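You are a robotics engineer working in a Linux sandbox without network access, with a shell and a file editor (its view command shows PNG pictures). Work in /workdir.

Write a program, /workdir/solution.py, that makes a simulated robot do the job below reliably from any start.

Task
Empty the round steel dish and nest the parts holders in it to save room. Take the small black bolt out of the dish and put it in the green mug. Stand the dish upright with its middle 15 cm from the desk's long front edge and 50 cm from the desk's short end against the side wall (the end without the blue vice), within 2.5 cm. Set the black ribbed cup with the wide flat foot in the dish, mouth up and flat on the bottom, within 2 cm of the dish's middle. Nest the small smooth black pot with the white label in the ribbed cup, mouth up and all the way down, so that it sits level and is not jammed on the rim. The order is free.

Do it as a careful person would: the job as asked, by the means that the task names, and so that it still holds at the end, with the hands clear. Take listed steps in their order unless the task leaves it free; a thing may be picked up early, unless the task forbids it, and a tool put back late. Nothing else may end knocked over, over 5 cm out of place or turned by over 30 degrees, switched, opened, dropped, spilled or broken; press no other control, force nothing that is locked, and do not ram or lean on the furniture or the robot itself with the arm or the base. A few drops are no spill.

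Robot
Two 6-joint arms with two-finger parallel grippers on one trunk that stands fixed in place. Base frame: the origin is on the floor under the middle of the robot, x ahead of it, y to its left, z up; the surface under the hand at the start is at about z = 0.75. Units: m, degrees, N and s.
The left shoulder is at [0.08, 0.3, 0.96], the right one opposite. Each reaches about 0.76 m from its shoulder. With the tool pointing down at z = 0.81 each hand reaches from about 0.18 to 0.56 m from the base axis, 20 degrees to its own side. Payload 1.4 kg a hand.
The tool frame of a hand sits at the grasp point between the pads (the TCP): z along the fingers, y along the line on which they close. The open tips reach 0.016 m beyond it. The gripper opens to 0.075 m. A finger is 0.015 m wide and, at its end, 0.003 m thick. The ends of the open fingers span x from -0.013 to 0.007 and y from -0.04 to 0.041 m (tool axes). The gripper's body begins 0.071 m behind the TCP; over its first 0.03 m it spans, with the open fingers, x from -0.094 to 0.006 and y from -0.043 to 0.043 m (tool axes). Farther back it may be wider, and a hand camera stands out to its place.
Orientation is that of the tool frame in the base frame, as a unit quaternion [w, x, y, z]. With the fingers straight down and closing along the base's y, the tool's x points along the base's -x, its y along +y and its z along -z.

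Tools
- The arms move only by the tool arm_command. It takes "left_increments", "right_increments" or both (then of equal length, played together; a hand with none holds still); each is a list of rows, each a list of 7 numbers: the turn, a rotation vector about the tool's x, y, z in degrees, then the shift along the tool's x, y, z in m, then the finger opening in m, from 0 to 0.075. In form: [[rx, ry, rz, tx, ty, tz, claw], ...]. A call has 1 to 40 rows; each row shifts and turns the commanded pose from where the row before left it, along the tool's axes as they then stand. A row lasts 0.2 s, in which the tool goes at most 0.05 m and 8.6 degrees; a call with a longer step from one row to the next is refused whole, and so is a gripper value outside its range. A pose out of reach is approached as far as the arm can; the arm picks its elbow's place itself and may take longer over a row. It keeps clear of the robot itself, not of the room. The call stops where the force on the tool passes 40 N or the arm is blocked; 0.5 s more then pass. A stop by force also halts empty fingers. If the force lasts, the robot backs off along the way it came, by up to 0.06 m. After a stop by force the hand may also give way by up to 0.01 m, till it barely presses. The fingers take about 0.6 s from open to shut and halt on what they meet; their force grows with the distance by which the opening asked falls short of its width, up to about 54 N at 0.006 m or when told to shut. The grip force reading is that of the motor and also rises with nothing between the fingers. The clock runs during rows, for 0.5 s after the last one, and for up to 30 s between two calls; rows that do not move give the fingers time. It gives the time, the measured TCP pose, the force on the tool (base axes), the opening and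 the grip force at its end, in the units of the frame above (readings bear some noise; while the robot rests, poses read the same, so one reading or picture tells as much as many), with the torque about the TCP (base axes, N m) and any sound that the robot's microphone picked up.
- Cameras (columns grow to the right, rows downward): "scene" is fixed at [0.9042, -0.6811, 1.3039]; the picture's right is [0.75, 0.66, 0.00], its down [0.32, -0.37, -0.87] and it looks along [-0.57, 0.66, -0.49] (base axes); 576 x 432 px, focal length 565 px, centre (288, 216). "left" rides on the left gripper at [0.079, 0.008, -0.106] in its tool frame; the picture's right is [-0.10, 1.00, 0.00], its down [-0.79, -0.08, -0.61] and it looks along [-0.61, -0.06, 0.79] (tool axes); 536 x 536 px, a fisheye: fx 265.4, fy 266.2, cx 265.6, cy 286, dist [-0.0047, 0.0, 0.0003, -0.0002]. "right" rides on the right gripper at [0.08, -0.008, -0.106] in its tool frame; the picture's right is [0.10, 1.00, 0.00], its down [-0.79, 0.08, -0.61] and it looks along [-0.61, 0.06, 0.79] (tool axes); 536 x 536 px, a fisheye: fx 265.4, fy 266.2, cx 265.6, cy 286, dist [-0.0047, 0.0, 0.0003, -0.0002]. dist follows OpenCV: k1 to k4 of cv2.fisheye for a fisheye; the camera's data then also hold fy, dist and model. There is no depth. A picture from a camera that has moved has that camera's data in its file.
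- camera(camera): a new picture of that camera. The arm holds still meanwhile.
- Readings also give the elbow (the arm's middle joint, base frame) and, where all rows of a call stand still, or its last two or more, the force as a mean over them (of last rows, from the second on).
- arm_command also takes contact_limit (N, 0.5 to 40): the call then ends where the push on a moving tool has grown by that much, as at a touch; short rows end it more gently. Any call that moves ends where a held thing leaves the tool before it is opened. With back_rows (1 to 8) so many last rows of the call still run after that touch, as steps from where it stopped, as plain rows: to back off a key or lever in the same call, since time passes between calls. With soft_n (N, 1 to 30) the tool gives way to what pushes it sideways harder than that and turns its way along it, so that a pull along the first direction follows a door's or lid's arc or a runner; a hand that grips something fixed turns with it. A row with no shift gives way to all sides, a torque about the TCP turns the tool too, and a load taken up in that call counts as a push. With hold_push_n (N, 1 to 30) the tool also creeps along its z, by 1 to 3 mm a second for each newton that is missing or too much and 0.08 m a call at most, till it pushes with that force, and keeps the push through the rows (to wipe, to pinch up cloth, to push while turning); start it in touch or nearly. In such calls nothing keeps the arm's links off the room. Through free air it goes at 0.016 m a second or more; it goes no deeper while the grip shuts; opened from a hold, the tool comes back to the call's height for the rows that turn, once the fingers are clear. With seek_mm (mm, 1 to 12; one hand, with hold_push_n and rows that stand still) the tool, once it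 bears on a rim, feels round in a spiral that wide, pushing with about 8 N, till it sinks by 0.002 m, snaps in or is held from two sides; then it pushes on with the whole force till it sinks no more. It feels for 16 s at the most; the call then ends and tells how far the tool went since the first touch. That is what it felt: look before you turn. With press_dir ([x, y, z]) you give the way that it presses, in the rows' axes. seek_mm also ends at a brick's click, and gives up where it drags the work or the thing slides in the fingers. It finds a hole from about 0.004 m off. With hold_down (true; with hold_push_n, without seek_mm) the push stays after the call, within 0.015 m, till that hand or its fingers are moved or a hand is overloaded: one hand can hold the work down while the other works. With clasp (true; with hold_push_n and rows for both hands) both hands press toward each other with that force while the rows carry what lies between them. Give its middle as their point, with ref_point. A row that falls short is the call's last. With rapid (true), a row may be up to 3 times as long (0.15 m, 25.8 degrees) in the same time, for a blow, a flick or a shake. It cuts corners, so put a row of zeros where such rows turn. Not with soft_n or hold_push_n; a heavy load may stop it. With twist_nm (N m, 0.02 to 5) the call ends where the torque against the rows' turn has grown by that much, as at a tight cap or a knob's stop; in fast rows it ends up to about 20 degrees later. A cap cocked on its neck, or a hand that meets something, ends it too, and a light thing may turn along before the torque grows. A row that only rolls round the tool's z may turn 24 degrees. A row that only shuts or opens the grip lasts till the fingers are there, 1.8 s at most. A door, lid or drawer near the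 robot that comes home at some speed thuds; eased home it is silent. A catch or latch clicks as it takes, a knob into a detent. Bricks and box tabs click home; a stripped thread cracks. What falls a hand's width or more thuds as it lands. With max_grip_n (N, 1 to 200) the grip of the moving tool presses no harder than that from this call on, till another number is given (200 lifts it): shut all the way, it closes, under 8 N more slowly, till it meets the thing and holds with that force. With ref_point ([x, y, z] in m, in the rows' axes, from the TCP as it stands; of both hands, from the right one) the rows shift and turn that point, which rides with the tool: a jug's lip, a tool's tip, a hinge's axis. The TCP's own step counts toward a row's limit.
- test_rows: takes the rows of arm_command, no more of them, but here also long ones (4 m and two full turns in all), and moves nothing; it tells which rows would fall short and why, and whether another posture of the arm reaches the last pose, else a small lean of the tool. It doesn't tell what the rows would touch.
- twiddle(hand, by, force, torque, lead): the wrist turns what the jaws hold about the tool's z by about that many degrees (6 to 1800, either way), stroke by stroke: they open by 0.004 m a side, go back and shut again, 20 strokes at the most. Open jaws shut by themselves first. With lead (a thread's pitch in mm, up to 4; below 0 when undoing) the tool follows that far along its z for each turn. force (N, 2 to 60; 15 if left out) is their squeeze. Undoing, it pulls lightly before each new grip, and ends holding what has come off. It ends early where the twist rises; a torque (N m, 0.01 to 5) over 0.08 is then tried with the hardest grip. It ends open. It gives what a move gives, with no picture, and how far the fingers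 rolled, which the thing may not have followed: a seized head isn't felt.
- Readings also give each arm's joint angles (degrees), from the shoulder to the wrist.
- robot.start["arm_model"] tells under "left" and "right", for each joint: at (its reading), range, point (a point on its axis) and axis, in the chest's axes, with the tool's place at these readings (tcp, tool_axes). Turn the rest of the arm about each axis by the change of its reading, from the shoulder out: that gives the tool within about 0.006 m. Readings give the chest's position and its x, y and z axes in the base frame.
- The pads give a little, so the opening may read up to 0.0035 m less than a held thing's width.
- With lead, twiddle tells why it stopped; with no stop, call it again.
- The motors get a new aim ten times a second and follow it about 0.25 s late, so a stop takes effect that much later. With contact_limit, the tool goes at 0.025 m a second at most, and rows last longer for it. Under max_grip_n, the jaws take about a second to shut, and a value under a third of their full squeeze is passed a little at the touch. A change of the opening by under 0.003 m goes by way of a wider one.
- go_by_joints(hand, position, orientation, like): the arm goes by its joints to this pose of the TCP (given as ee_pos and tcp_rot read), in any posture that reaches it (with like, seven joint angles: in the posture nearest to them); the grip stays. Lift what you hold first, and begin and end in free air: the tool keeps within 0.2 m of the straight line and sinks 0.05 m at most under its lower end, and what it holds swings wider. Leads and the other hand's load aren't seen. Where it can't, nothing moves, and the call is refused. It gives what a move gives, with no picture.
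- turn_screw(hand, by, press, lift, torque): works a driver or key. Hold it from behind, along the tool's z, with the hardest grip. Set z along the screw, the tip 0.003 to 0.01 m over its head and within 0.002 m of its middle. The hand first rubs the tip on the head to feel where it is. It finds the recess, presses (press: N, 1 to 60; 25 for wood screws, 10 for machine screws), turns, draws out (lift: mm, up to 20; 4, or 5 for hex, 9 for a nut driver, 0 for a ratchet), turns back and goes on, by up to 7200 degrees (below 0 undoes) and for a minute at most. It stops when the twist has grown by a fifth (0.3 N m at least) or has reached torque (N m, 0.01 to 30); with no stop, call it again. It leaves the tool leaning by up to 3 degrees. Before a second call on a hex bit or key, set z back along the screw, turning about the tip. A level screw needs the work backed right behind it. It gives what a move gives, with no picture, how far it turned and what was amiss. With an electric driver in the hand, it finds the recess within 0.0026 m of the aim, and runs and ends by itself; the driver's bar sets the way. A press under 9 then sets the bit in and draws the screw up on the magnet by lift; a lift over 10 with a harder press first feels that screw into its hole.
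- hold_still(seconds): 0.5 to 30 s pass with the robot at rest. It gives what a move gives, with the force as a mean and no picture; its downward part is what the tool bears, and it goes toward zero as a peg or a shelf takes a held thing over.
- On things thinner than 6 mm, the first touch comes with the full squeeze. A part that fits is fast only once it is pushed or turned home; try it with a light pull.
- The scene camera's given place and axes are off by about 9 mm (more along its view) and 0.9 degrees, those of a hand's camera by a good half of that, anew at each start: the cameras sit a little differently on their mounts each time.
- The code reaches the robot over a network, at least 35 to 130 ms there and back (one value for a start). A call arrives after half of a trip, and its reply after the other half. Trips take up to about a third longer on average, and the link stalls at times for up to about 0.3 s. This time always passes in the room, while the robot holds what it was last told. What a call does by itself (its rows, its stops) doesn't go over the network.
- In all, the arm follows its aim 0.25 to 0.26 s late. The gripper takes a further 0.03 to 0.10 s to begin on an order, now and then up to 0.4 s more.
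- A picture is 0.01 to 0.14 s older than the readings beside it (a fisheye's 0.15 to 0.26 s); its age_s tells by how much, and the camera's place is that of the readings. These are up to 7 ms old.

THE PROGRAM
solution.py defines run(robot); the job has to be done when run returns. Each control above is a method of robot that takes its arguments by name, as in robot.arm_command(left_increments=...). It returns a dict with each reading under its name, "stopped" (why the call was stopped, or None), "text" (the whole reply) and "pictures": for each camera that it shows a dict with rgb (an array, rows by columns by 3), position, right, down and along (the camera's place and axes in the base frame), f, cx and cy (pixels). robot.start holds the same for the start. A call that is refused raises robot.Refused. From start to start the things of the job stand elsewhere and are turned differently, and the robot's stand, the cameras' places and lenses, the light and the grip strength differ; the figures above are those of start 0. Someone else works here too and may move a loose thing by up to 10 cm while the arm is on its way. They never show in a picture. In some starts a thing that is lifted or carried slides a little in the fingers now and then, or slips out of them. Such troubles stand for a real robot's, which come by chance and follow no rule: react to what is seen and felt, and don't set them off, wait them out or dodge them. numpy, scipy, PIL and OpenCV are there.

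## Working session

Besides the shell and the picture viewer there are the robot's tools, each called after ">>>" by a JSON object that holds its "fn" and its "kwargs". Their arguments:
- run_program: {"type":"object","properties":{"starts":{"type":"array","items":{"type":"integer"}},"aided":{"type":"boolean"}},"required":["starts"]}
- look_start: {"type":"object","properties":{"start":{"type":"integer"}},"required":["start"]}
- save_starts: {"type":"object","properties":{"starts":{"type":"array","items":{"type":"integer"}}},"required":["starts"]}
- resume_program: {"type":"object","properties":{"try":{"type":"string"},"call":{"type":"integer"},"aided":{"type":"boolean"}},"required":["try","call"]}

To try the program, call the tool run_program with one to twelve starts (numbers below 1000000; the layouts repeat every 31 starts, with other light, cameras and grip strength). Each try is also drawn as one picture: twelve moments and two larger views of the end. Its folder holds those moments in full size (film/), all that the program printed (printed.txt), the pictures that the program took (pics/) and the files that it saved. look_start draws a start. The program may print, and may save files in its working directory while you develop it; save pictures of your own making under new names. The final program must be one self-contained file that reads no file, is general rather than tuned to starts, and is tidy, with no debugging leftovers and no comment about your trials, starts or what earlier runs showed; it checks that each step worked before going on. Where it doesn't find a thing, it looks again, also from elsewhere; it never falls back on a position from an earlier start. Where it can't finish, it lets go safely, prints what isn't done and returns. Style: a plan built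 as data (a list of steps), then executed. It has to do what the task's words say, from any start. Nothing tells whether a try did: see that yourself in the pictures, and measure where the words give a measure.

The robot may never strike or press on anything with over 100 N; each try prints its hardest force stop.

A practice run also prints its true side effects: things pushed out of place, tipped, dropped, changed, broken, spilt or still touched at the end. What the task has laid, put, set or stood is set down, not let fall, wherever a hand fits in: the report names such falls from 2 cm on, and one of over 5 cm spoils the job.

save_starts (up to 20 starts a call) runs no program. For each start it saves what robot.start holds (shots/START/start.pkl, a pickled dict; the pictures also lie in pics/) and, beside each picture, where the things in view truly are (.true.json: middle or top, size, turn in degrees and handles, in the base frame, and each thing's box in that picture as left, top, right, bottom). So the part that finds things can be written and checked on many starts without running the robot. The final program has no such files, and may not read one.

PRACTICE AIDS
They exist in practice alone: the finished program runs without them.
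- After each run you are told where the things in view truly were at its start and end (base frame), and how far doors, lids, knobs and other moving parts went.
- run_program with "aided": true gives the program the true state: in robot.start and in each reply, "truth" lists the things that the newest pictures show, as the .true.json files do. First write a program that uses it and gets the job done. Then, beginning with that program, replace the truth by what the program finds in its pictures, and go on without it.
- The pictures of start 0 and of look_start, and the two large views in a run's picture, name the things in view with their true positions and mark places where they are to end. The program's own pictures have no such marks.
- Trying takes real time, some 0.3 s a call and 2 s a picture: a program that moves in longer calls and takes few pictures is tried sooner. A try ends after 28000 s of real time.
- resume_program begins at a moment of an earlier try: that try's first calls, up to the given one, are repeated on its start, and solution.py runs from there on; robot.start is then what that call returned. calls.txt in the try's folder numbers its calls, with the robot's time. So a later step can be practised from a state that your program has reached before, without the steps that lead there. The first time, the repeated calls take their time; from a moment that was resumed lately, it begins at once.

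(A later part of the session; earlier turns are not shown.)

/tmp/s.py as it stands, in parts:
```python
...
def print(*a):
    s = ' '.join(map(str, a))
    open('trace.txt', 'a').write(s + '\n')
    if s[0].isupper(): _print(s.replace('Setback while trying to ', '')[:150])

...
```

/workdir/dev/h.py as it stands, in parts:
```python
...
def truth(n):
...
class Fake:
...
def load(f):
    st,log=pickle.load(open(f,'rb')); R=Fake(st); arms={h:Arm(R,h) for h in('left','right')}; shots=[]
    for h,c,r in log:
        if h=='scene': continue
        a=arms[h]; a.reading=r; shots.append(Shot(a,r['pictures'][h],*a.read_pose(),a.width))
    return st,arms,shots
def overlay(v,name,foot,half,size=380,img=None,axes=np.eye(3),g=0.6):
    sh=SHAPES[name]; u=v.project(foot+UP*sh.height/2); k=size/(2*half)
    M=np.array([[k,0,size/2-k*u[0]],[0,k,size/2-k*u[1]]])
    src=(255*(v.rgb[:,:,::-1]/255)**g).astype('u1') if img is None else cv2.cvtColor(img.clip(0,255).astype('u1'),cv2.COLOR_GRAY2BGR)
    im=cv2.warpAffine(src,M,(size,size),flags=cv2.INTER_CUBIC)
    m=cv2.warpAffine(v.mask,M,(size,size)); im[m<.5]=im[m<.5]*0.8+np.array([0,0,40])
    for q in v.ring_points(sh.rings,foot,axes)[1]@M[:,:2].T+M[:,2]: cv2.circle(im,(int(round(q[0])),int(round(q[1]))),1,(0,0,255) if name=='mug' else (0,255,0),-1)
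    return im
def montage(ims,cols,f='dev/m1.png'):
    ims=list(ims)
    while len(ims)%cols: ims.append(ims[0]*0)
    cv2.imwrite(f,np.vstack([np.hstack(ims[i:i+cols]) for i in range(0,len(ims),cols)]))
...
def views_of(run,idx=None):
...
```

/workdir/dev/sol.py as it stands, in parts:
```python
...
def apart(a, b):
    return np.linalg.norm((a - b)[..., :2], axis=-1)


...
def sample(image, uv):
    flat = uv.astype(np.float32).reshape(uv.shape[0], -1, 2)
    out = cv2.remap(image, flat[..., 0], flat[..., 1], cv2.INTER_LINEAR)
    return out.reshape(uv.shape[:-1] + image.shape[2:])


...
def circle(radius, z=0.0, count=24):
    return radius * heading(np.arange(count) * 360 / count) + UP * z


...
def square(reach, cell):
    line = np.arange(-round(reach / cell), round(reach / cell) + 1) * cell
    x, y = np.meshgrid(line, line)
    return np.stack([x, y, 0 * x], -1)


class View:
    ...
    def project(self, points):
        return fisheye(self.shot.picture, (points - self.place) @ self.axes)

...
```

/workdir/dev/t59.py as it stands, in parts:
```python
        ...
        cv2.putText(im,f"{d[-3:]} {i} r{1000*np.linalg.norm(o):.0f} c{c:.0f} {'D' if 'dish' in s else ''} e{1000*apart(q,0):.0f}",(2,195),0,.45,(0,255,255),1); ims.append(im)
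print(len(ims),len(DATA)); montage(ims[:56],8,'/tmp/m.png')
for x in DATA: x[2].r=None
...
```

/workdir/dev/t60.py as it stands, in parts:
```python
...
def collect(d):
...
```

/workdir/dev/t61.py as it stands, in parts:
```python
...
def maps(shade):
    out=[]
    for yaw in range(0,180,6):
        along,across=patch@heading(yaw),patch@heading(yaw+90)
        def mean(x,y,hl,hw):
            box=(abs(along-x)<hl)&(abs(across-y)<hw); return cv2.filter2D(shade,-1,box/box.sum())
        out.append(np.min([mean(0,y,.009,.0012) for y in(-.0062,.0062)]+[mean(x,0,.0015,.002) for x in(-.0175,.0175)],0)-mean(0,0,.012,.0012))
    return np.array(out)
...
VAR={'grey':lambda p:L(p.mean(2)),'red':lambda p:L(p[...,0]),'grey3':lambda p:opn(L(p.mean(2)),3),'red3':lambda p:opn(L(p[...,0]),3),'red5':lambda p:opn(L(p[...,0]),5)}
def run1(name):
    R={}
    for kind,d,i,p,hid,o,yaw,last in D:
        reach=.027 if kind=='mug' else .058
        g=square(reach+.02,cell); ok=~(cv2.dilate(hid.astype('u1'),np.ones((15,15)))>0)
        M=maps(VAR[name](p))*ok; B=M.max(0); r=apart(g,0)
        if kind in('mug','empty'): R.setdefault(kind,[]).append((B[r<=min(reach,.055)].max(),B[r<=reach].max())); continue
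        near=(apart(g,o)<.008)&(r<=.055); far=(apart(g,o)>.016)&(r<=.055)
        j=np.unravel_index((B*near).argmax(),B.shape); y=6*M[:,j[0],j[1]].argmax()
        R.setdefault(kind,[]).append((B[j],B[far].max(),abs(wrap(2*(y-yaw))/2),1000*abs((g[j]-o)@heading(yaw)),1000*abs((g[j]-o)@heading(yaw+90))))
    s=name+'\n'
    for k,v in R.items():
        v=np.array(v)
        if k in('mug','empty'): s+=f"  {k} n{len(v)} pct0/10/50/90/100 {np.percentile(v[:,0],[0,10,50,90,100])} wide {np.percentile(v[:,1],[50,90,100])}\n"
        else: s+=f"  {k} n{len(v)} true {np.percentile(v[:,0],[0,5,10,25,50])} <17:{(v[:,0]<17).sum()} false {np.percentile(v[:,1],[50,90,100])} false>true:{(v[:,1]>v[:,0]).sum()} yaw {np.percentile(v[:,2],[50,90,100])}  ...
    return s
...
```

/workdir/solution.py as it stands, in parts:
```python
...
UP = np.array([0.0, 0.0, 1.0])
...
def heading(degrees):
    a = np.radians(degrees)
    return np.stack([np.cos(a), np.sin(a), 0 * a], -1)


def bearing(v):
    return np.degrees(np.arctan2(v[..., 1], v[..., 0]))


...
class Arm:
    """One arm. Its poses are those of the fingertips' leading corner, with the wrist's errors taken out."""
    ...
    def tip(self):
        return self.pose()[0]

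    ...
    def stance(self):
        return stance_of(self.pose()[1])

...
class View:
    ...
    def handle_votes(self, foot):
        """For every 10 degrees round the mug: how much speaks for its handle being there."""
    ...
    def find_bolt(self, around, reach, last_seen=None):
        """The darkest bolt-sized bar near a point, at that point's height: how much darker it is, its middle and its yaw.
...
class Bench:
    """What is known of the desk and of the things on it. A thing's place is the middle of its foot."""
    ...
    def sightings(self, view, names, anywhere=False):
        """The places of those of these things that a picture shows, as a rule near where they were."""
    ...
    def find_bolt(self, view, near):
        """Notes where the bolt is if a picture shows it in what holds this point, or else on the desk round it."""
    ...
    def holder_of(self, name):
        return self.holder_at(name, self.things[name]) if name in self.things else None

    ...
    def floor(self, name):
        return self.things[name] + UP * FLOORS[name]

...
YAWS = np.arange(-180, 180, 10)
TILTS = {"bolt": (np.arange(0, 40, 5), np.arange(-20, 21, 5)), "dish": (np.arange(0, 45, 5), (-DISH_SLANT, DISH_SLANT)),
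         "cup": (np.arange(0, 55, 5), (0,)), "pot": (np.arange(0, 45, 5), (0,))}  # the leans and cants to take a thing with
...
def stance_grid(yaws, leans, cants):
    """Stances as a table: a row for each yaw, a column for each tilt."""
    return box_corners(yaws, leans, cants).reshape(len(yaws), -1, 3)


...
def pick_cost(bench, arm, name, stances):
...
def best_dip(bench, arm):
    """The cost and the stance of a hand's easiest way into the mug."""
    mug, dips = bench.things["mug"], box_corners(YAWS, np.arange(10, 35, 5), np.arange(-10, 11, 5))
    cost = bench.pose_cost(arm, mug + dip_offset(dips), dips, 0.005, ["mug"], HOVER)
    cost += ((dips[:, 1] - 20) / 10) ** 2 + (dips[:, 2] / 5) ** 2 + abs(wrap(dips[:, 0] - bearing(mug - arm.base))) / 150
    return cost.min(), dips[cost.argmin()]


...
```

>>> {"fn": "run_program", "kwargs": {"starts": [160,10,4,29,44,65], "aided": true}}

```text
start 160: the program ran to its end; ended at 402 s after 392 calls; force stops 0; side effects: none; picture: runs/061_start160/film.png
truly, at the start (base frame, m): short five-millimetre bolt middle [0.51, -0.141, 0.767], turned -90.0 degrees; mug middle [0.47, -0.382, 0.797], turned 67.0 degrees; steel parts dish middle [0.51, -0.13, 0.771], turned -90.0 degrees; desk front strip top [0.495, -0.6, 0.75], turned -90.0 degrees; ribbed end cap middle [0.613, 0.328, 0.762], turned -47.0 degrees; small black pot middle [0.481, 0.228, 0.767], turned -56.0 degrees; vented controller lid middle [0.709, -0.122, 0.784], turned -61.0 degrees; cross screwdriver middle [0.665, -0.55, 0.765], turned -82.0 degrees; black controller box middle [0.716, -0.119, 0.766], turned -69.0 degrees
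truly, at the end (base frame, m): mug middle [0.47, -0.382, 0.797], turned 67.0 degrees; steel parts dish middle [0.504, -0.132, 0.771], turned -91.0 degrees; desk front strip top [0.495, -0.6, 0.75], turned -90.0 degrees; ribbed end cap middle [0.613, 0.328, 0.762], turned -47.0 degrees; small black pot middle [0.481, 0.228, 0.767], turned -56.0 degrees; cross screwdriver middle [0.665, -0.55, 0.765], turned -82.0 degrees; yellow bolt middle [0.665, -0.69, 0.768], turned -78.0 degrees; yellow nut middle [0.665, -0.69, 0.764], turned -78.0 degrees; vented controller lid middle [0.709, -0.122, 0.784], turned -61.0 degrees; black controller box middle [0.716, -0.119, 0.766], turned -69.0 degrees; medium spanner middle [0.78, -0.62, 0.754], turned -28.0 degrees; big silver bolt middle [0.7, -0.75, 0.771], turned -78.0 degrees; big silver nut middle [0.7, -0.75, 0.765], turned -78.0 degrees
truly, parts that move: controller power button slides from 0 (shut) to 2 (open) mm: -0 at the start, -0 to -0 on the way, -0 at the end
0 r11 a-90 off-90 t3 r [90.  5. -5.] w3.7 dish moved 0  call 68
1 r55 a51 off-6 t60 r [-30.  15.  10.] w3.4 dish moved 0  call 123
2 r55 a-61 off7 t120 r [30. 15. -5.] w3.3 dish moved 0  call 183
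3 r54 a-145 off-4 t120 r [-60.   5.  -5.] w3.3 dish moved 0  call 242
4 r51 a-129 off3 t177 r [-40.  10.  -5.] w6.6 dish moved 0  call 302
5 r55 a173 off-9 t120 r [80.  5.  5.] w3.4 dish moved 0  call 363

start 10: the program ran to its end; ended at 528 s after 447 calls; force stops 0; side effects: none; picture: runs/061_start10/film.png
truly, at the start (base frame, m): short five-millimetre bolt middle [0.261, -0.46, 0.767], turned -135.0 degrees; mug middle [0.099, -0.53, 0.797], turned -49.0 degrees; steel parts dish middle [0.269, -0.453, 0.771], turned -135.0 degrees; ribbed end cap middle [0.584, -0.223, 0.762], turned 114.0 degrees; small black pot middle [0.486, -0.135, 0.767], turned -71.0 degrees; vented controller lid middle [0.415, -0.588, 0.784], turned -106.0 degrees; black controller box middle [0.422, -0.59, 0.766], turned -114.0 degrees; medium eight-millimetre bolt middle [0.587, -0.343, 0.755], turned -125.0 degrees
truly, at the end (base frame, m): mug middle [0.1, -0.53, 0.797], turned -50.0 degrees; steel parts dish middle [0.255, -0.445, 0.771], turned -131.0 degrees; ribbed end cap middle [0.584, -0.223, 0.762], turned 114.0 degrees; small black pot middle [0.486, -0.135, 0.767], turned -71.0 degrees; controller power button middle [0.416, -0.543, 0.768], slid to -0.0 (shut 0.0, open 0.002); vented controller lid middle [0.415, -0.588, 0.784], turned -106.0 degrees; cross screwdriver middle [0.081, -0.859, 0.765], turned -127.0 degrees; black controller box middle [0.422, -0.59, 0.766], turned -114.0 degrees
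truly, parts that move: controller power button slides from 0 (shut) to 2 (open) mm: -0 at the start, -0 to -0 on the way, -0 at the end
0 r11 a-139 off-86 t3 r [50.  0.  0.] w3.5 dish moved 0  call 79
1 r53 a150 off-2 t3 r [-130.    5.   -5.] w6.8 dish moved 2  call 129
2 r55 a62 off15 t3 r [-10.  10.   5.] w7.7 dish moved 0  call 178
3 r55 a-178 off10 t3 r [-90.   0.  -5.] w3.6 dish moved 1  call 228
4 r53 a140 off-1 t120 r [50.  0.  5.] w3.4 dish moved 0  call 280
5 r56 a176 off4 t120 r [-80.  15.  -5.] w3.6 dish moved 2 ['t get hold of the bolt [r57 a-159 off3 t60]'] call 416

start 4: the program ran to its end; ended at 500 s after 443 calls; force stops 0; side effects: none; picture: runs/061_start4/film.png
truly, at the start (base frame, m): short five-millimetre bolt middle [0.261, -0.39, 0.767], turned -135.0 degrees; mug middle [0.038, -0.511, 0.797], turned 95.0 degrees; steel parts dish middle [0.269, -0.382, 0.771], turned -135.0 degrees; ribbed end cap middle [0.651, -0.089, 0.762], turned 102.0 degrees; small black pot middle [0.535, -0.028, 0.767], turned 178.0 degrees; controller power button middle [0.416, -0.472, 0.768], slid to -0.0 (shut 0.0, open 0.002); medium eight-millimetre bolt middle [0.587, -0.273, 0.755], turned -125.0 degrees; vented controller lid middle [0.415, -0.517, 0.784], turned -106.0 degrees; black controller box middle [0.422, -0.52, 0.766], turned -114.0 degrees; long six-millimetre bolt middle [0.607, -0.448, 0.754], turned 65.0 degrees; black controller box cord middle [0.668, -0.417, 0.764]; short six-millimetre bolt middle [0.63, -0.486, 0.754], turned 15.0 degrees; controller plug middle [0.826, -0.402, 0.88], turned -135.0 degrees
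truly, at the end (base frame, m): mug middle [0.038, -0.513, 0.797], turned 98.0 degrees; steel parts dish middle [0.27, -0.377, 0.771], turned -135.0 degrees; desk front strip top [-0.074, -0.704, 0.75], turned -135.0 degrees; ribbed end cap middle [0.651, -0.089, 0.762], turned 102.0 degrees; small black pot middle [0.535, -0.028, 0.767], turned 178.0 degrees; cross screwdriver middle [0.081, -0.788, 0.765], turned -127.0 degrees; yellow bolt middle [-0.018, -0.887, 0.768], turned -123.0 degrees; yellow nut middle [-0.018, -0.887, 0.764], turned -123.0 degrees; vented controller lid middle [0.415, -0.517, 0.784], turned -106.0 degrees; controller power button middle [0.416, -0.472, 0.768], slid to -0.0 (shut 0.0, open 0.002); black controller box middle [0.422, -0.52, 0.766], turned -114.0 degrees; medium spanner middle [0.113, -0.919, 0.754], turned -73.0 degrees
truly, parts that move: controller power button slides from 0 (shut) to 2 (open) mm: -0 at the start, -0 to -0 on the way, -0 at the end
0 r11 a-135 off-90 t3 r [50.  0.  0.] w3.6 dish moved 0  call 80
1 r54 a32 off-4 t60 r [-60.   0.   5.] w3.5 dish moved 0  call 130
2 r57 a61 off-1 t3 r [-20.  10.   5.] w3.7 dish moved 2 ['the bolt has turned [r57 a61 off-1 t3]', 't get hold of the bolt [r55 a62 off-4 t3]'] call 263
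3 r47 a-137 off-1 t177 r [-50.   5.  -5.] w3.5 dish moved 0  call 313
4 r51 a-111 off4 t120 r [-20.   0.  -5.] w3.9 dish moved 1  call 363
5 r54 a79 off-0 t120 r [-10.   0.   5.] w3.5 dish moved 1  call 416

start 29: the program ran to its end; ended at 806 s after 498 calls; force stops 0; side effects: none; picture: runs/061_start29/film.png
truly, at the start (base frame, m): short five-millimetre bolt middle [0.46, -0.041, 0.767], turned -90.0 degrees; mug middle [0.4, -0.264, 0.797], turned -74.0 degrees; steel parts dish middle [0.46, -0.03, 0.771], turned -90.0 degrees; desk front strip top [0.445, -0.5, 0.75], turned -90.0 degrees; ribbed end cap middle [0.391, 0.402, 0.762], turned -31.0 degrees; small black pot middle [0.414, 0.308, 0.767], turned -81.0 degrees; cross screwdriver middle [0.615, -0.45, 0.765], turned -82.0 degrees; yellow bolt middle [0.615, -0.59, 0.768], turned -78.0 degrees; yellow nut middle [0.615, -0.59, 0.764], turned -78.0 degrees; vented controller lid middle [0.659, -0.022, 0.784], turned -61.0 degrees; black controller box middle [0.666, -0.019, 0.766], turned -69.0 degrees; medium spanner middle [0.73, -0.52, 0.754], turned -28.0 degrees; big silver bolt middle [0.65, -0.65, 0.771], turned -78.0 degrees; big silver nut middle [0.65, -0.65, 0.765], turned -78.0 degrees; medium eight-millimetre bolt middle [0.608, 0.273, 0.755], turned -80.0 degrees
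truly, at the end (base frame, m): short five-millimetre bolt middle [0.525, -0.041, 0.768], turned 83.0 degrees; mug middle [0.4, -0.264, 0.797], turned -74.0 degrees; steel parts dish middle [0.469, -0.037, 0.771], turned -81.0 degrees; desk front strip top [0.445, -0.5, 0.75], turned -90.0 degrees; ribbed end cap middle [0.391, 0.402, 0.762], turned -31.0 degrees; small black pot middle [0.414, 0.308, 0.767], turned -81.0 degrees; medium eight-millimetre bolt middle [0.608, 0.273, 0.755], turned -80.0 degrees; cross screwdriver middle [0.615, -0.45, 0.765], turned -82.0 degrees
0 r11 a-90 off-90 t3 r [90.  5. -5.] w3.5 dish moved 0  call 71
1 r46 a49 off-10 t60 r [130.   5. -10.] w3.7 dish moved 0  call 120
2 r48 a172 off46 t120 r [130.  15.   0.] w3.3 dish moved 0  call 168
3 r55 a0 off3 t120 r [100.  10. -10.] w6.9 dish moved 6  call 223
4 r38 a-43 off-6 t60 r [40. 15. -5.] w7.6 dish moved 0  call 271
5 r56 a-4 off-3 t145 FAILED [' bolt from where it is [r56 a-4 off-3 t145]', ' bolt from where it is [r56 a-4 off-3 t145]', ' bolt from where it is [r56 a-4 off-3 t145]', ' bolt from where it is [r56 a-4 off-3 t145]', ' bolt from where it is [r56 a-4 off-3 t145]', ' bolt from where it is [r56 a-4 off-3 t145]', ' bolt from where it is [r56 a-4 off-3 t145]']

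start 44: the program ran to its end; ended at 410 s after 393 calls; force stops 0; side effects: none; picture: runs/061_start44/film.png
truly, at the start (base frame, m): short five-millimetre bolt middle [0.51, -0.091, 0.767], turned -90.0 degrees; mug middle [0.457, -0.239, 0.797], turned -78.0 degrees; steel parts dish middle [0.51, -0.08, 0.771], turned -90.0 degrees; desk front strip top [0.495, -0.55, 0.75], turned -90.0 degrees; ribbed end cap middle [0.557, 0.397, 0.762], turned 68.0 degrees; small black pot middle [0.449, 0.271, 0.767], turned -156.0 degrees; cross screwdriver middle [0.665, -0.5, 0.765], turned -82.0 degrees; vented controller lid middle [0.709, -0.072, 0.784], turned -61.0 degrees; black controller box middle [0.716, -0.069, 0.766], turned -69.0 degrees
truly, at the end (base frame, m): mug middle [0.457, -0.239, 0.797], turned -78.0 degrees; steel parts dish middle [0.512, -0.071, 0.771], turned -93.0 degrees; desk front strip top [0.495, -0.55, 0.75], turned -90.0 degrees; ribbed end cap middle [0.557, 0.397, 0.762], turned 68.0 degrees; small black pot middle [0.449, 0.271, 0.767], turned -156.0 degrees; vented controller lid middle [0.709, -0.072, 0.784], turned -61.0 degrees; black controller box middle [0.716, -0.069, 0.766], turned -69.0 degrees; cross screwdriver middle [0.665, -0.5, 0.765], turned -82.0 degrees
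0 r11 a-90 off-90 t3 r [110.   5.  -5.] w3.8 dish moved 0  call 68
1 r50 a41 off-28 t120 r [100.  15. -15.] w3.4 dish moved 0  call 126
2 r31 a57 off-52 t3 r [100.  15. -10.] w3.7 dish moved 0  call 180
3 r51 a47 off-6 t3 r [120.  10. -15.] w3.7 dish moved 0  call 242
4 r52 a115 off-4 t60 r [30. 20.  5.] w3.6 dish moved 0  call 306
5 r46 a-84 off34 t177 r [ 30.  15. -15.] w3.2 dish moved 0  call 361

start 65: the program ran to its end; ended at 793 s after 710 calls; force stops 0; side effects: none; picture: runs/061_start65/film.png
truly, at the start (base frame, m): short five-millimetre bolt middle [0.56, -0.041, 0.767], turned -90.0 degrees; mug middle [0.476, -0.192, 0.797], turned 126.0 degrees; steel parts dish middle [0.56, -0.03, 0.771], turned -90.0 degrees; desk front strip top [0.545, -0.5, 0.75], turned -90.0 degrees; ribbed end cap middle [0.599, 0.308, 0.762], turned -113.0 degrees; small black pot middle [0.476, 0.397, 0.767], turned 121.0 degrees; cross screwdriver middle [0.715, -0.45, 0.765], turned -82.0 degrees; yellow bolt middle [0.715, -0.59, 0.768], turned -78.0 degrees; yellow nut middle [0.715, -0.59, 0.764], turned -78.0 degrees
truly, at the end (base frame, m): mug middle [0.476, -0.192, 0.797], turned 126.0 degrees; steel parts dish middle [0.56, -0.031, 0.771], turned -89.0 degrees; desk front strip top [0.545, -0.5, 0.75], turned -90.0 degrees; ribbed end cap middle [0.599, 0.308, 0.762], turned -113.0 degrees; small black pot middle [0.476, 0.397, 0.767], turned 121.0 degrees; vented controller lid middle [0.759, -0.022, 0.784], turned -61.0 degrees; cross screwdriver middle [0.715, -0.45, 0.765], turned -82.0 degrees; black controller box middle [0.766, -0.019, 0.766], turned -69.0 degrees
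truly, parts that move: controller power button slides from 0 (shut) to 2 (open) mm: -0 at the start, -0 to -0 on the way, -0 at the end
0 r11 a-90 off-90 t3 r [-70.  10.  15.] w6.9 dish moved 0 ['t get hold of the bolt [r9 a-72 off80 t177]'] call 148
1 r35 a46 off-42 t177 r [ 90.  30. -15.] w3.4 dish moved 0  call 205
2 r35 a-20 off29 t3 r [ 80.  35. -15.] w3.7 dish moved 1 ['t get hold of the bolt [r29 a-25 off37 t3]', 't get hold of the bolt [r32 a-16 off26 t60]', 't get hold of the bolt [r48 a-11 off4 t120]'] call 498
3 r50 a-129 off-4 t3 r [-50.  15.   5.] w3.5 dish moved 1  call 562
4 r30 a46 off47 t177 r [ 0. 35. 10.] w6.9 dish moved 0  call 619
5 r40 a-67 off20 t60 r [ 20.  30. -10.] w3.5 dish moved 0  call 677
```

```bash
cd /workdir; cp dev/good_051.py solution.py
```

```text
(no output)
```

```bash
cd /workdir; md5sum solution.py; cd dev; cat > t62.py <<'E'
from h import *
d='../runs/061_start65'
C=pickle.load(open(d+'/calls.pkl','rb')); st,log=pickle.load(open(d+'/log.pkl','rb'))
things={c:r['things'] for h,c,r in log}; del log
for j,(n,k,r) in enumerate(C):
    if n=='arm_command' and r['where'].endswith('take/grip') and k[r['side']+'_increments'][0][-1]==0 and j<500:
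        a=Arm(Fake(st),r['side']); a.wrist_error,a.camera_place=r['cal']
        j1=max(i for i in range(j) if C[i][2]['where'].endswith('take/grip'))
        th=things[min(c for c in things if c>j)]
        print(j)
        for i in range(j1-2,j+2):
            a.reading=C[i][2]; T=[t for t in C[i][2].get('truth',[]) if t['name'].startswith('short five')]
            if not T: continue
            T=T[0]; q=np.array(T['centre'])-a.tip; y=a.stance[0]
            print('  ',C[i][2]['where'][-16:],'bolt from tip along %.1f side %.1f'%(1000*q@heading(y),1000*q@heading(y+90)),'z %.1f'%(1000*(a.tip[2]-th['dish'][2]-.013)),a.stance.round(),'byaw',T['yaw'],'w %.1f'%(1000*a.width),np.round(a.reading[a.side+'_wrist_force']),'reach' if 'out of reach' in a.reading['text'] else '')
E
python3 t62.py; cat > t63.py <<'E'
from h import *
st,log=pickle.load(open('../runs/061_start29/log.pkl','rb'))
arms=[Arm(Fake(st),h) for h in('left','right')]
T=truth(29)
for h,c,r in log[-60:]:
    if 'bolt' in r['things'] and 'look_round' in r['where']: print(c,(r['things']['bolt']-r['things']['dish'])*1000)
idx=[i for i,(h,c,r) in enumerate(log) if 'find_bolt' in r['where']][-6:]
del log
for i,v in views_of('../runs/061_start29',idx).items():
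    b=Bench(); b.things=dict(v.r['things']); b.inward=T['inward']; b.along=np.cross(UP,b.inward); b.front=T['goal']@b.inward-.15; b.end=T['goal']@b.along+.5
    b.handle_votes[int(round(bearing(T['handle'])/10))%36]=10
    s=b.sightings(v,['dish']); b.things.update(s)
    ok=b.find_bolt(v,b.floor('dish'))
    if ok:
        S=stance_grid(YAWS,*TILTS['bolt'])
        print(i,(b.things['bolt']-b.things['dish'])*1000,b.bolt_yaw,b.holder_of('bolt'),[pick_cost(b,a,'bolt',S).min() for a in arms],[best_dip(b,a)[0] for a in arms])
E
python3 t63.py
```

```text
1a0d2a76c10cf9f0f1b705606e9e1e4f  solution.py
60
   touch_down/creep bolt from tip along 13.9 side 1.6 z 4.1 [100.  10. -15.] byaw -90.0 w 26.4 [-13.  -7.   3.] 
   touch_down/creep bolt from tip along 15.4 side 2.4 z 4.7 [100.  10. -15.] byaw -90.0 w 26.1 [6. 3. 2.] 
   take/grip bolt from tip along 15.3 side 1.5 z 4.5 [101.  10. -15.] byaw -88.0 w 12.3 [-2. -1.  1.] 
   touch_down/creep bolt from tip along 13.7 side 2.0 z 3.2 [100.  10. -16.] byaw -83.0 w 12.3 [3. 1. 1.] 
   touch_down/creep bolt from tip along 13.1 side 1.6 z 2.8 [100.  10. -16.] byaw -83.0 w 12.3 [9. 6. 2.] 
   touch_down/creep bolt from tip along 14.4 side 1.9 z 2.3 [100.  10. -16.] byaw -83.0 w 12.3 [-8. -4.  3.] 
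   touch_down/creep bolt from tip along 14.2 side 2.0 z 2.1 [100.  11. -17.] byaw -83.0 w 12.3 [-5. -1.  3.] 
   take/grip bolt from tip along 14.0 side -0.7 z 6.1 [100.  11. -18.] byaw -73.0 w 0.0 [1. 1. 2.] 
   ake/release/grip bolt from tip along 15.5 side -1.2 z 2.3 [100.  11. -17.] byaw -74.0 w 8.0 [-0.  1.  1.] 
137
   touch_down/creep bolt from tip along 1.6 side -3.0 z 5.8 [-70.  10.  15.] byaw -82.0 w 26.5 [-6. -2.  6.] 
   touch_down/creep bolt from tip along 1.7 side -3.0 z 6.4 [-70.  10.  15.] byaw -82.0 w 26.5 [-1.  1.  4.] 
   take/grip bolt from tip along 1.6 side -2.5 z 4.7 [-70.  10.  15.] byaw -82.0 w 12.4 [1. 1. 2.] 
   touch_down/creep bolt from tip along 1.9 side -2.8 z 4.4 [-70.  10.  15.] byaw -82.0 w 12.5 [-9. -3.  3.] 
   touch_down/creep bolt from tip along 2.4 side -2.5 z 4.3 [-70.  10.  15.] byaw -82.0 w 12.3 [-2. -1.  6.] 
   touch_down/creep bolt from tip along 2.5 side -2.6 z 4.3 [-70.  10.  15.] byaw -82.0 w 12.2 [3. 1. 6.] 
   touch_down/creep bolt from tip along 2.2 side -2.6 z 4.4 [-69.   9.  15.] byaw -82.0 w 12.2 [-3. -1.  6.] 
   take/grip bolt from tip along 2.4 side -1.7 z 3.8 [-69.   9.  15.] byaw -70.0 w 6.9 [-4. -1.  5.] 
   take/lift/creep bolt from tip along 3.5 side -2.4 z 4.3 [-70.   9.  15.] byaw -70.0 w 6.9 [-2. -1.  2.] 
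193
   touch_down/creep bolt from tip along 0.6 side 4.7 z 5.0 [ 90.  30. -15.] byaw -86.0 w 26.0 [ 1. -1.  5.] 
   touch_down/creep bolt from tip along 0.7 side 5.0 z 5.5 [ 90.  31. -15.] byaw -86.0 w 26.0 [7. 3. 3.] 
   take/grip bolt from tip along 0.6 side 3.0 z 5.2 [ 90.  31. -15.] byaw -89.0 w 11.7 [0. 0. 2.] 
   touch_down/creep bolt from tip along -0.0 side 2.0 z 3.6 [ 90.  31. -16.] byaw -89.0 w 11.8 [6. 1. 2.] 
   touch_down/creep bolt from tip along -0.0 side 2.2 z 3.2 [ 90.  30. -15.] byaw -89.0 w 11.8 [-5. -3.  4.] 
   touch_down/creep bolt from tip along 0.6 side 2.4 z 3.1 [ 90.  30. -15.] byaw -89.0 w 11.8 [-6. -3.  5.] 
   touch_down/creep bolt from tip along 0.0 side 2.2 z 3.5 [ 90.  31. -16.] byaw -89.0 w 11.8 [10.  4.  4.] 
   take/grip bolt from tip along 1.7 side 1.5 z 3.5 [ 90.  31. -17.] byaw -90.0 w 3.4 [1. 1. 4.] 
   take/lift/creep bolt from tip along 4.7 side -6.2 z -5.0 [ 91.  29. -13.] byaw -90.0 w 3.4 [-4. -2.  1.] 
255
   touch_down/creep bolt from tip along 3.7 side -4.9 z 7.1 [-80.   5.  20.] byaw -81.0 w 26.5 [-3. -2.  5.] 
   touch_down/creep bolt from tip along 4.1 side -4.8 z 7.4 [-79.   5.  21.] byaw -81.0 w 26.5 [2. 0. 2.] 
   take/grip bolt from tip along 4.0 side -4.4 z 7.3 [-79.   5.  21.] byaw -81.0 w 12.3 [2. 2. 2.] 
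   touch_down/creep bolt from tip along 4.6 side -5.2 z 5.1 [-80.   5.  21.] byaw -81.0 w 12.3 [-4. -1.  2.] 
   touch_down/creep bolt from tip along 4.0 side -5.8 z 4.8 [-80.   5.  20.] byaw -81.0 w 12.4 [-3. -2.  3.] 
   touch_down/creep bolt from tip along 3.9 side -5.6 z 4.6 [-80.   5.  20.] byaw -81.0 w 12.4 [1. 1. 6.] 
   touch_down/creep bolt from tip along 4.7 side -5.6 z 5.0 [-80.   4.  21.] byaw -81.0 w 12.4 [4. 1. 4.] 
   take/grip bolt from tip along 3.6 side -7.7 z 3.8 [-80.   4.  22.] byaw -79.0 w 0.1 [-3. -1.  2.] 
   ake/release/grip bolt from tip along 3.8 side -15.6 z 3.7 [-80.   4.  22.] byaw -79.0 w 7.8 [-4. -1.  3.] 
329
   touch_down/creep bolt from tip along 13.5 side 1.2 z 6.5 [100.  15. -20.] byaw -78.0 w 25.8 [-11.  -5.   4.] 
   touch_down/creep bolt from tip along 13.7 side 1.3 z 7.2 [100.  15. -21.] byaw -78.0 w 25.8 [6. 3. 2.] 
   take/grip bolt from tip along 13.4 side 1.1 z 6.7 [100.  15. -21.] byaw -78.0 w 11.8 [5. 2. 2.] 
   touch_down/creep bolt from tip along 13.7 side 0.4 z 4.4 [100.  15. -20.] byaw -78.0 w 11.8 [-5. -2.  3.] 
   touch_down/creep bolt from tip along 14.5 side 0.9 z 4.3 [100.  15. -20.] byaw -78.0 w 11.8 [-3. -1.  3.] 
   touch_down/creep bolt from tip along 13.2 side 1.6 z 4.2 [100.  15. -20.] byaw -78.0 w 11.8 [-9. -4.  4.] 
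   touch_down/creep bolt from tip along 13.6 side 1.9 z 4.2 [100.  15. -21.] byaw -78.0 w 11.8 [-1. -0.  4.] 
   take/grip bolt from tip along 15.1 side -0.0 z 6.7 [100.  15. -22.] byaw -81.0 w 0.0 [0. 0. 4.] 
   ake/release/grip bolt from tip along 14.5 side 2.3 z 7.6 [100.  15. -23.] byaw -81.0 w 7.6 [-1.  0.  4.] 
413
   touch_down/creep bolt from tip along 12.9 side 1.4 z 6.9 [ 90.  25. -20.] byaw -80.0 w 25.8 [0. 0. 4.] 
   touch_down/creep bolt from tip along 12.9 side 1.5 z 7.4 [ 90.  25. -20.] byaw -80.0 w 25.8 [2. 1. 2.] 
   take/grip bolt from tip along 12.5 side 0.4 z 6.1 [ 90.  25. -20.] byaw -80.0 w 11.7 [2. 1. 2.] 
   touch_down/creep bolt from tip along 12.4 side 0.9 z 4.7 [ 90.  25. -20.] byaw -80.0 w 11.7 [-3. -1.  2.] 
   touch_down/creep bolt from tip along 11.6 side 1.1 z 4.6 [ 90.  25. -20.] byaw -80.0 w 11.7 [-5. -1.  4.] 
   touch_down/creep bolt from tip along 12.7 side 2.0 z 4.4 [ 90.  25. -20.] byaw -80.0 w 11.7 [-11.  -5.   6.] 
   touch_down/creep bolt from tip along 11.8 side 3.0 z 4.6 [ 90.  25. -21.] byaw -80.0 w 11.7 [-3. -1.  3.] 
   take/grip bolt from tip along 10.2 side -2.3 z 5.4 [ 90.  26. -22.] byaw -94.0 w 0.0 [1. 1. 3.] 
   ake/release/grip bolt from tip along 8.7 side -7.6 z 5.2 [ 90.  26. -22.] byaw -97.0 w 8.0 [1. 0. 2.] 
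485
   touch_down/creep bolt from tip along 1.2 side 2.0 z 5.6 [ 80.  35. -15.] byaw -97.0 w 26.1 [-3. -1.  6.] 
   touch_down/creep bolt from tip along 0.6 side 1.6 z 6.0 [ 80.  35. -15.] byaw -97.0 w 26.1 [2. 0. 4.] 
   take/grip bolt from tip along 0.5 side 2.6 z 4.2 [ 80.  35. -15.] byaw -97.0 w 12.4 [-4. -1.  4.] 
   touch_down/creep bolt from tip along 0.5 side 3.3 z 3.8 [ 80.  35. -15.] byaw -97.0 w 12.4 [-6. -3.  4.] 
   touch_down/creep bolt from tip along -1.1 side 3.4 z 3.9 [ 80.  36. -16.] byaw -98.0 w 12.5 [2. 0. 5.] 
   touch_down/creep bolt from tip along -0.9 side 3.7 z 3.5 [ 80.  36. -15.] byaw -98.0 w 12.4 [-1. -1.  6.] 
   touch_down/creep bolt from tip along -1.8 side 4.0 z 3.5 [ 80.  36. -16.] byaw -101.0 w 12.5 [6. 1. 6.] 
   take/grip bolt from tip along 1.4 side 2.3 z 3.1 [ 80.  37. -17.] byaw -100.0 w 3.2 [-3. -2.  4.] 
   take/lift/creep bolt from tip along 1.1 side 1.9 z 3.7 [ 80.  35. -15.] byaw -100.0 w 3.2 [-10.  -4.   3.] 
330 [ -88.6 -238.7   10.5]
333 [ -88.6 -238.7   10.5]
336 [ -88.6 -238.7   10.5]
342 [ -88.6 -238.7   10.5]
345 [ -88.6 -238.7   10.5]
348 [ -88.6 -238.7   10.5]
351 [ -88.6 -238.7   10.5]
356 [ -88.6 -238.7   10.5]
359 [ -88.6 -238.7   10.5]
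362 [ -88.6 -238.7   10.5]
367 [ -88.6 -238.7   10.5]
370 [ -88.6 -238.7   10.5]
373 [ -88.6 -238.7   10.5]
376 [ -88.6 -238.7   10.5]
380 [ -88.6 -238.7   10.5]
383 [ -88.6 -238.7   10.5]
386 [ -88.6 -238.7   10.5]
391 [ -88.6 -238.7   10.5]
394 [ -88.6 -238.7   10.5]
397 [ -88.6 -238.7   10.5]
400 [ -88.6 -238.7   10.5]
405 [ -88.6 -238.7   10.5]
408 [ -88.6 -238.7   10.5]
411 [ -88.6 -238.7   10.5]
415 [ -88.6 -238.7   10.5]
418 [ -88.6 -238.7   10.5]
421 [ -88.6 -238.7   10.5]
424 [ -88.6 -238.7   10.5]
429 [ -88.6 -238.7   10.5]
432 [ -88.6 -238.7   10.5]
435 [ -88.6 -238.7   10.5]
440 [ -88.6 -238.7   10.5]
443 [ -88.6 -238.7   10.5]
446 [ -88.6 -238.7   10.5]
449 [ -88.6 -238.7   10.5]
453 [ -88.6 -238.7   10.5]
456 [ -88.6 -238.7   10.5]
459 [ -88.6 -238.7   10.5]
463 [ -88.6 -238.7   10.5]
466 [ -88.6 -238.7   10.5]
469 [ -88.6 -238.7   10.5]
472 [ -88.6 -238.7   10.5]
477 [ -88.6 -238.7   10.5]
480 [ -88.6 -238.7   10.5]
483 [ -88.6 -238.7   10.5]
488 [ -88.6 -238.7   10.5]
491 [ -88.6 -238.7   10.5]
494 [ -88.6 -238.7   10.5]
497 [ -88.6 -238.7   10.5]
31 [54.4 -8.  13. ] 84 dish [np.float64(4.1243322521848835), np.float64(3.415346278492276)] [np.float64(inf), np.float64(0.007340176704737663)]
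```

```bash
cd /workdir/dev; cat > t64.py <<'E'
from h import *
import os,gc
D=[]
for d in sorted(glob.glob('/workdir/runs/0[3456]*_start*')):
    if not os.path.exists(d+'/calls.pkl') or not os.path.exists(d+'/log.pkl'): continue
    st,log=pickle.load(open(d+'/log.pkl','rb'))
    C=pickle.load(open(d+'/calls.pkl','rb'))
    drop=next((j for j,(n,k,r) in enumerate(C) if 'drop_in_mug' in r['where'] and not r.get('load')),1e9)
    idx={i:c>drop for i,(h,c,r) in enumerate(log) if 'find_bolt' in r['where'] and 'mug' in r['things'] and apart(np.array(r['pictures'][h]['position']),r['things']['mug'])<0.07}
    del log,C; gc.collect()
    if not idx: continue
    for i,v in views_of(d,list(idx)).items():
        b=Bench(); b.things=dict(v.r['things']); b.things.update(b.sightings(v,['mug']))
        uv=v.project(b.floor('mug')+UP*.0035+square(.047,.0008))
        D.append((idx[i],os.path.basename(d),i,sample(cv2.GaussianBlur(v.rgb,(0,0),.6),uv),sample(v.mask,uv)<.99))
pickle.dump(D,open('/tmp/mugall.pkl','wb'))
E
time python3 t64.py; cat > t65.py <<'E'
from h import *
src=open('t61.py').read(); exec(src[src.index('cell='):src.index('def run1')])
D=pickle.load(open('/tmp/mugall.pkl','rb')); ims=[]; R=[]
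for full,d,i,p,hid in D:
    g=square(.047,cell); ok=~(cv2.dilate(hid.astype('u1'),np.ones((15,15)))>0)*(apart(g,0)<=.027)
    cs=[];im=cv2.resize((255*(p[...,::-1].clip(0,255)/255)**.7).astype('u1'),None,fx=1.3,fy=1.3)
    for name in('grey','red','red5'):
        B=(maps(VAR[name](p))*ok).max(0); cs.append(B.max())
        if name=='red': j=np.unravel_index(B.argmax(),B.shape); cv2.circle(im,(int(j[1]*1.3),int(j[0]*1.3)),2,(0,0,255),-1)
    cv2.putText(im,'%s %.0f %.0f %.0f'%('B' if full else 'empty',*cs),(2,12),0,.42,(0,255,255) if full else (0,0,255),1); cv2.putText(im,d.replace('start','')+' '+str(i),(2,150),0,.4,(255,0,0),1); ims.append(im); R.append((full,*cs))
R=np.array(R)
for f in(0,1): print(f,(R[:,0]==f).sum(),np.percentile(R[R[:,0]==f,1:],[0,10,50,100],axis=0).T)
montage(ims,9,'/tmp/m.png')
E
python3 t65.py
```

```text
0 6 [[10.6 10.7 15.3 26.2]
 [ 9.5  9.6 15.3 23.3]
 [ 8.4  9.  13.5 23. ]]
1 32 [[26.4 35.2 41.2 55.1]
 [31.4 35.6 43.5 55.1]
 [31.  35.8 42.9 55. ]]
real	0m14.940s
user	0m12.277s
sys	0m1.828s
```

View /tmp/m.png

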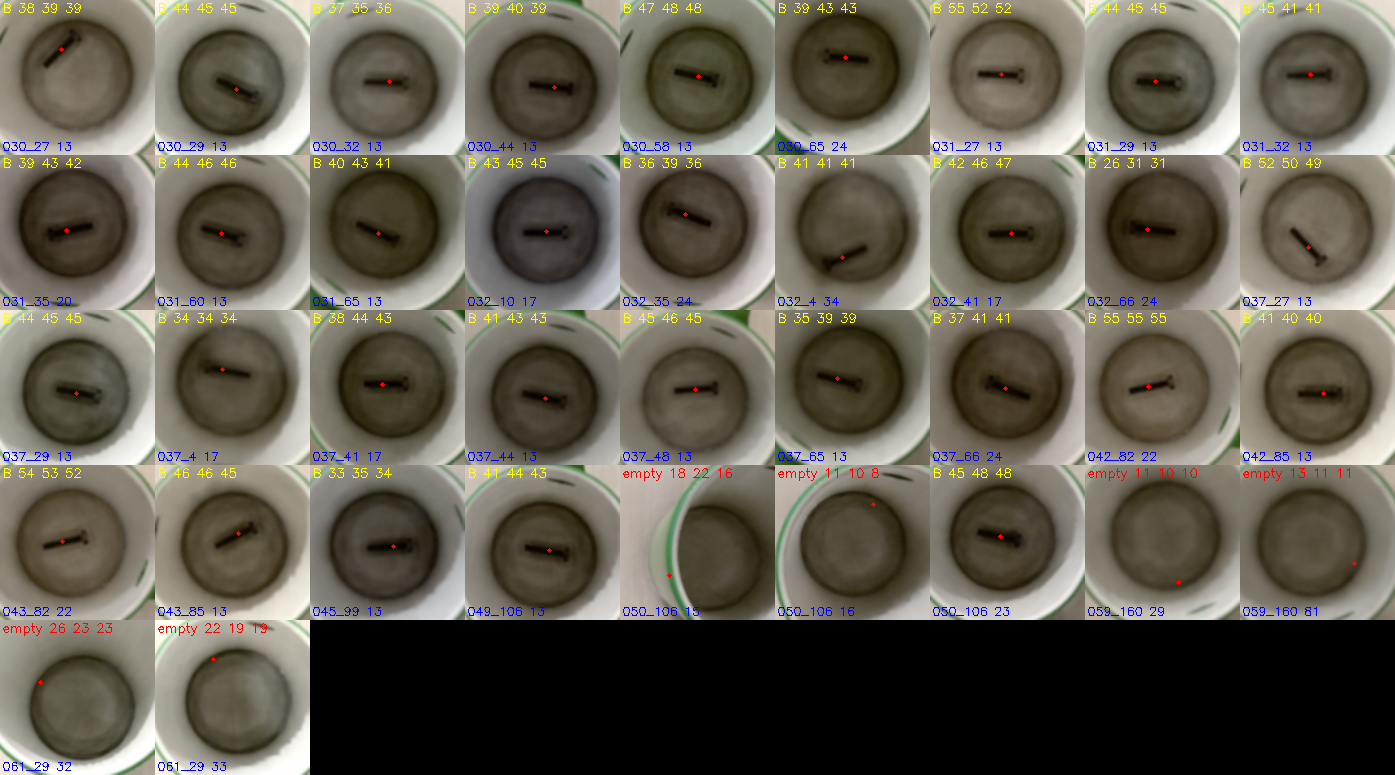

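```bash
cd /workdir/dev; cat > t66.py <<'E'
from h import *
st,log=pickle.load(open('../runs/061_start29/log.pkl','rb'))
print([(i,c,r['where'][-24:],'bolt' in r['things']) for i,(h,c,r) in enumerate(log) if 27<=i<=35]); del log
ims=[]
for i,v in views_of('../runs/061_start29',[29,30,31,32,33]).items():
    b=Bench(); b.things=dict(v.r['things']); s=b.sightings(v,['dish','mug']); b.things.update(s)
    c,m,y=v.find_bolt(b.floor('dish')+UP*.0035,.055)
    print(i,list(s),round(c,1),(m-b.floor('dish'))*1000,y,(v.place-b.floor('dish'))*1000, 'bolt' in v.r['things'] and (v.r['things']['bolt']-b.floor('dish'))*1000)
    ims.append(overlay(v,'dish',b.things['dish'],130,300))
montage(ims,5,'/tmp/m.png')
E
python3 t66.py
```

```text
[(27, 290, 'find_bolt/look', False), (28, 293, 'find_bolt/look', False), (29, 297, 'find_bolt/look', False), (30, 300, 'find_bolt/look', False), (31, 307, 'find_bolt/look', False), (32, 317, 'find_bolt/look', False), (33, 322, 'find_bolt/look', False), (34, 330, 'recover/look_round', True), (35, 333, 'recover/look_round', True)]
29 ['dish'] 11.2 [ 48.8 -15.2   3.5] 0 [  9.1 -85.  183.9] False
30 [] 6.3 [ 37.6 -38.4   3.5] 36 [-206.9  -56.1  184.7] False
31 ['dish'] 39.5 [54.4 -8.   3.5] 84 [-70.8 189.2 190.2] False
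32 ['dish'] 9.2 [28.8 44.8  3.5] 144 [ -70.7 -177.5  186.2] False
33 ['dish'] 12.5 [ 52.  -17.6   3.5] 24 [ -77.5 -210.6  229.4] False
```

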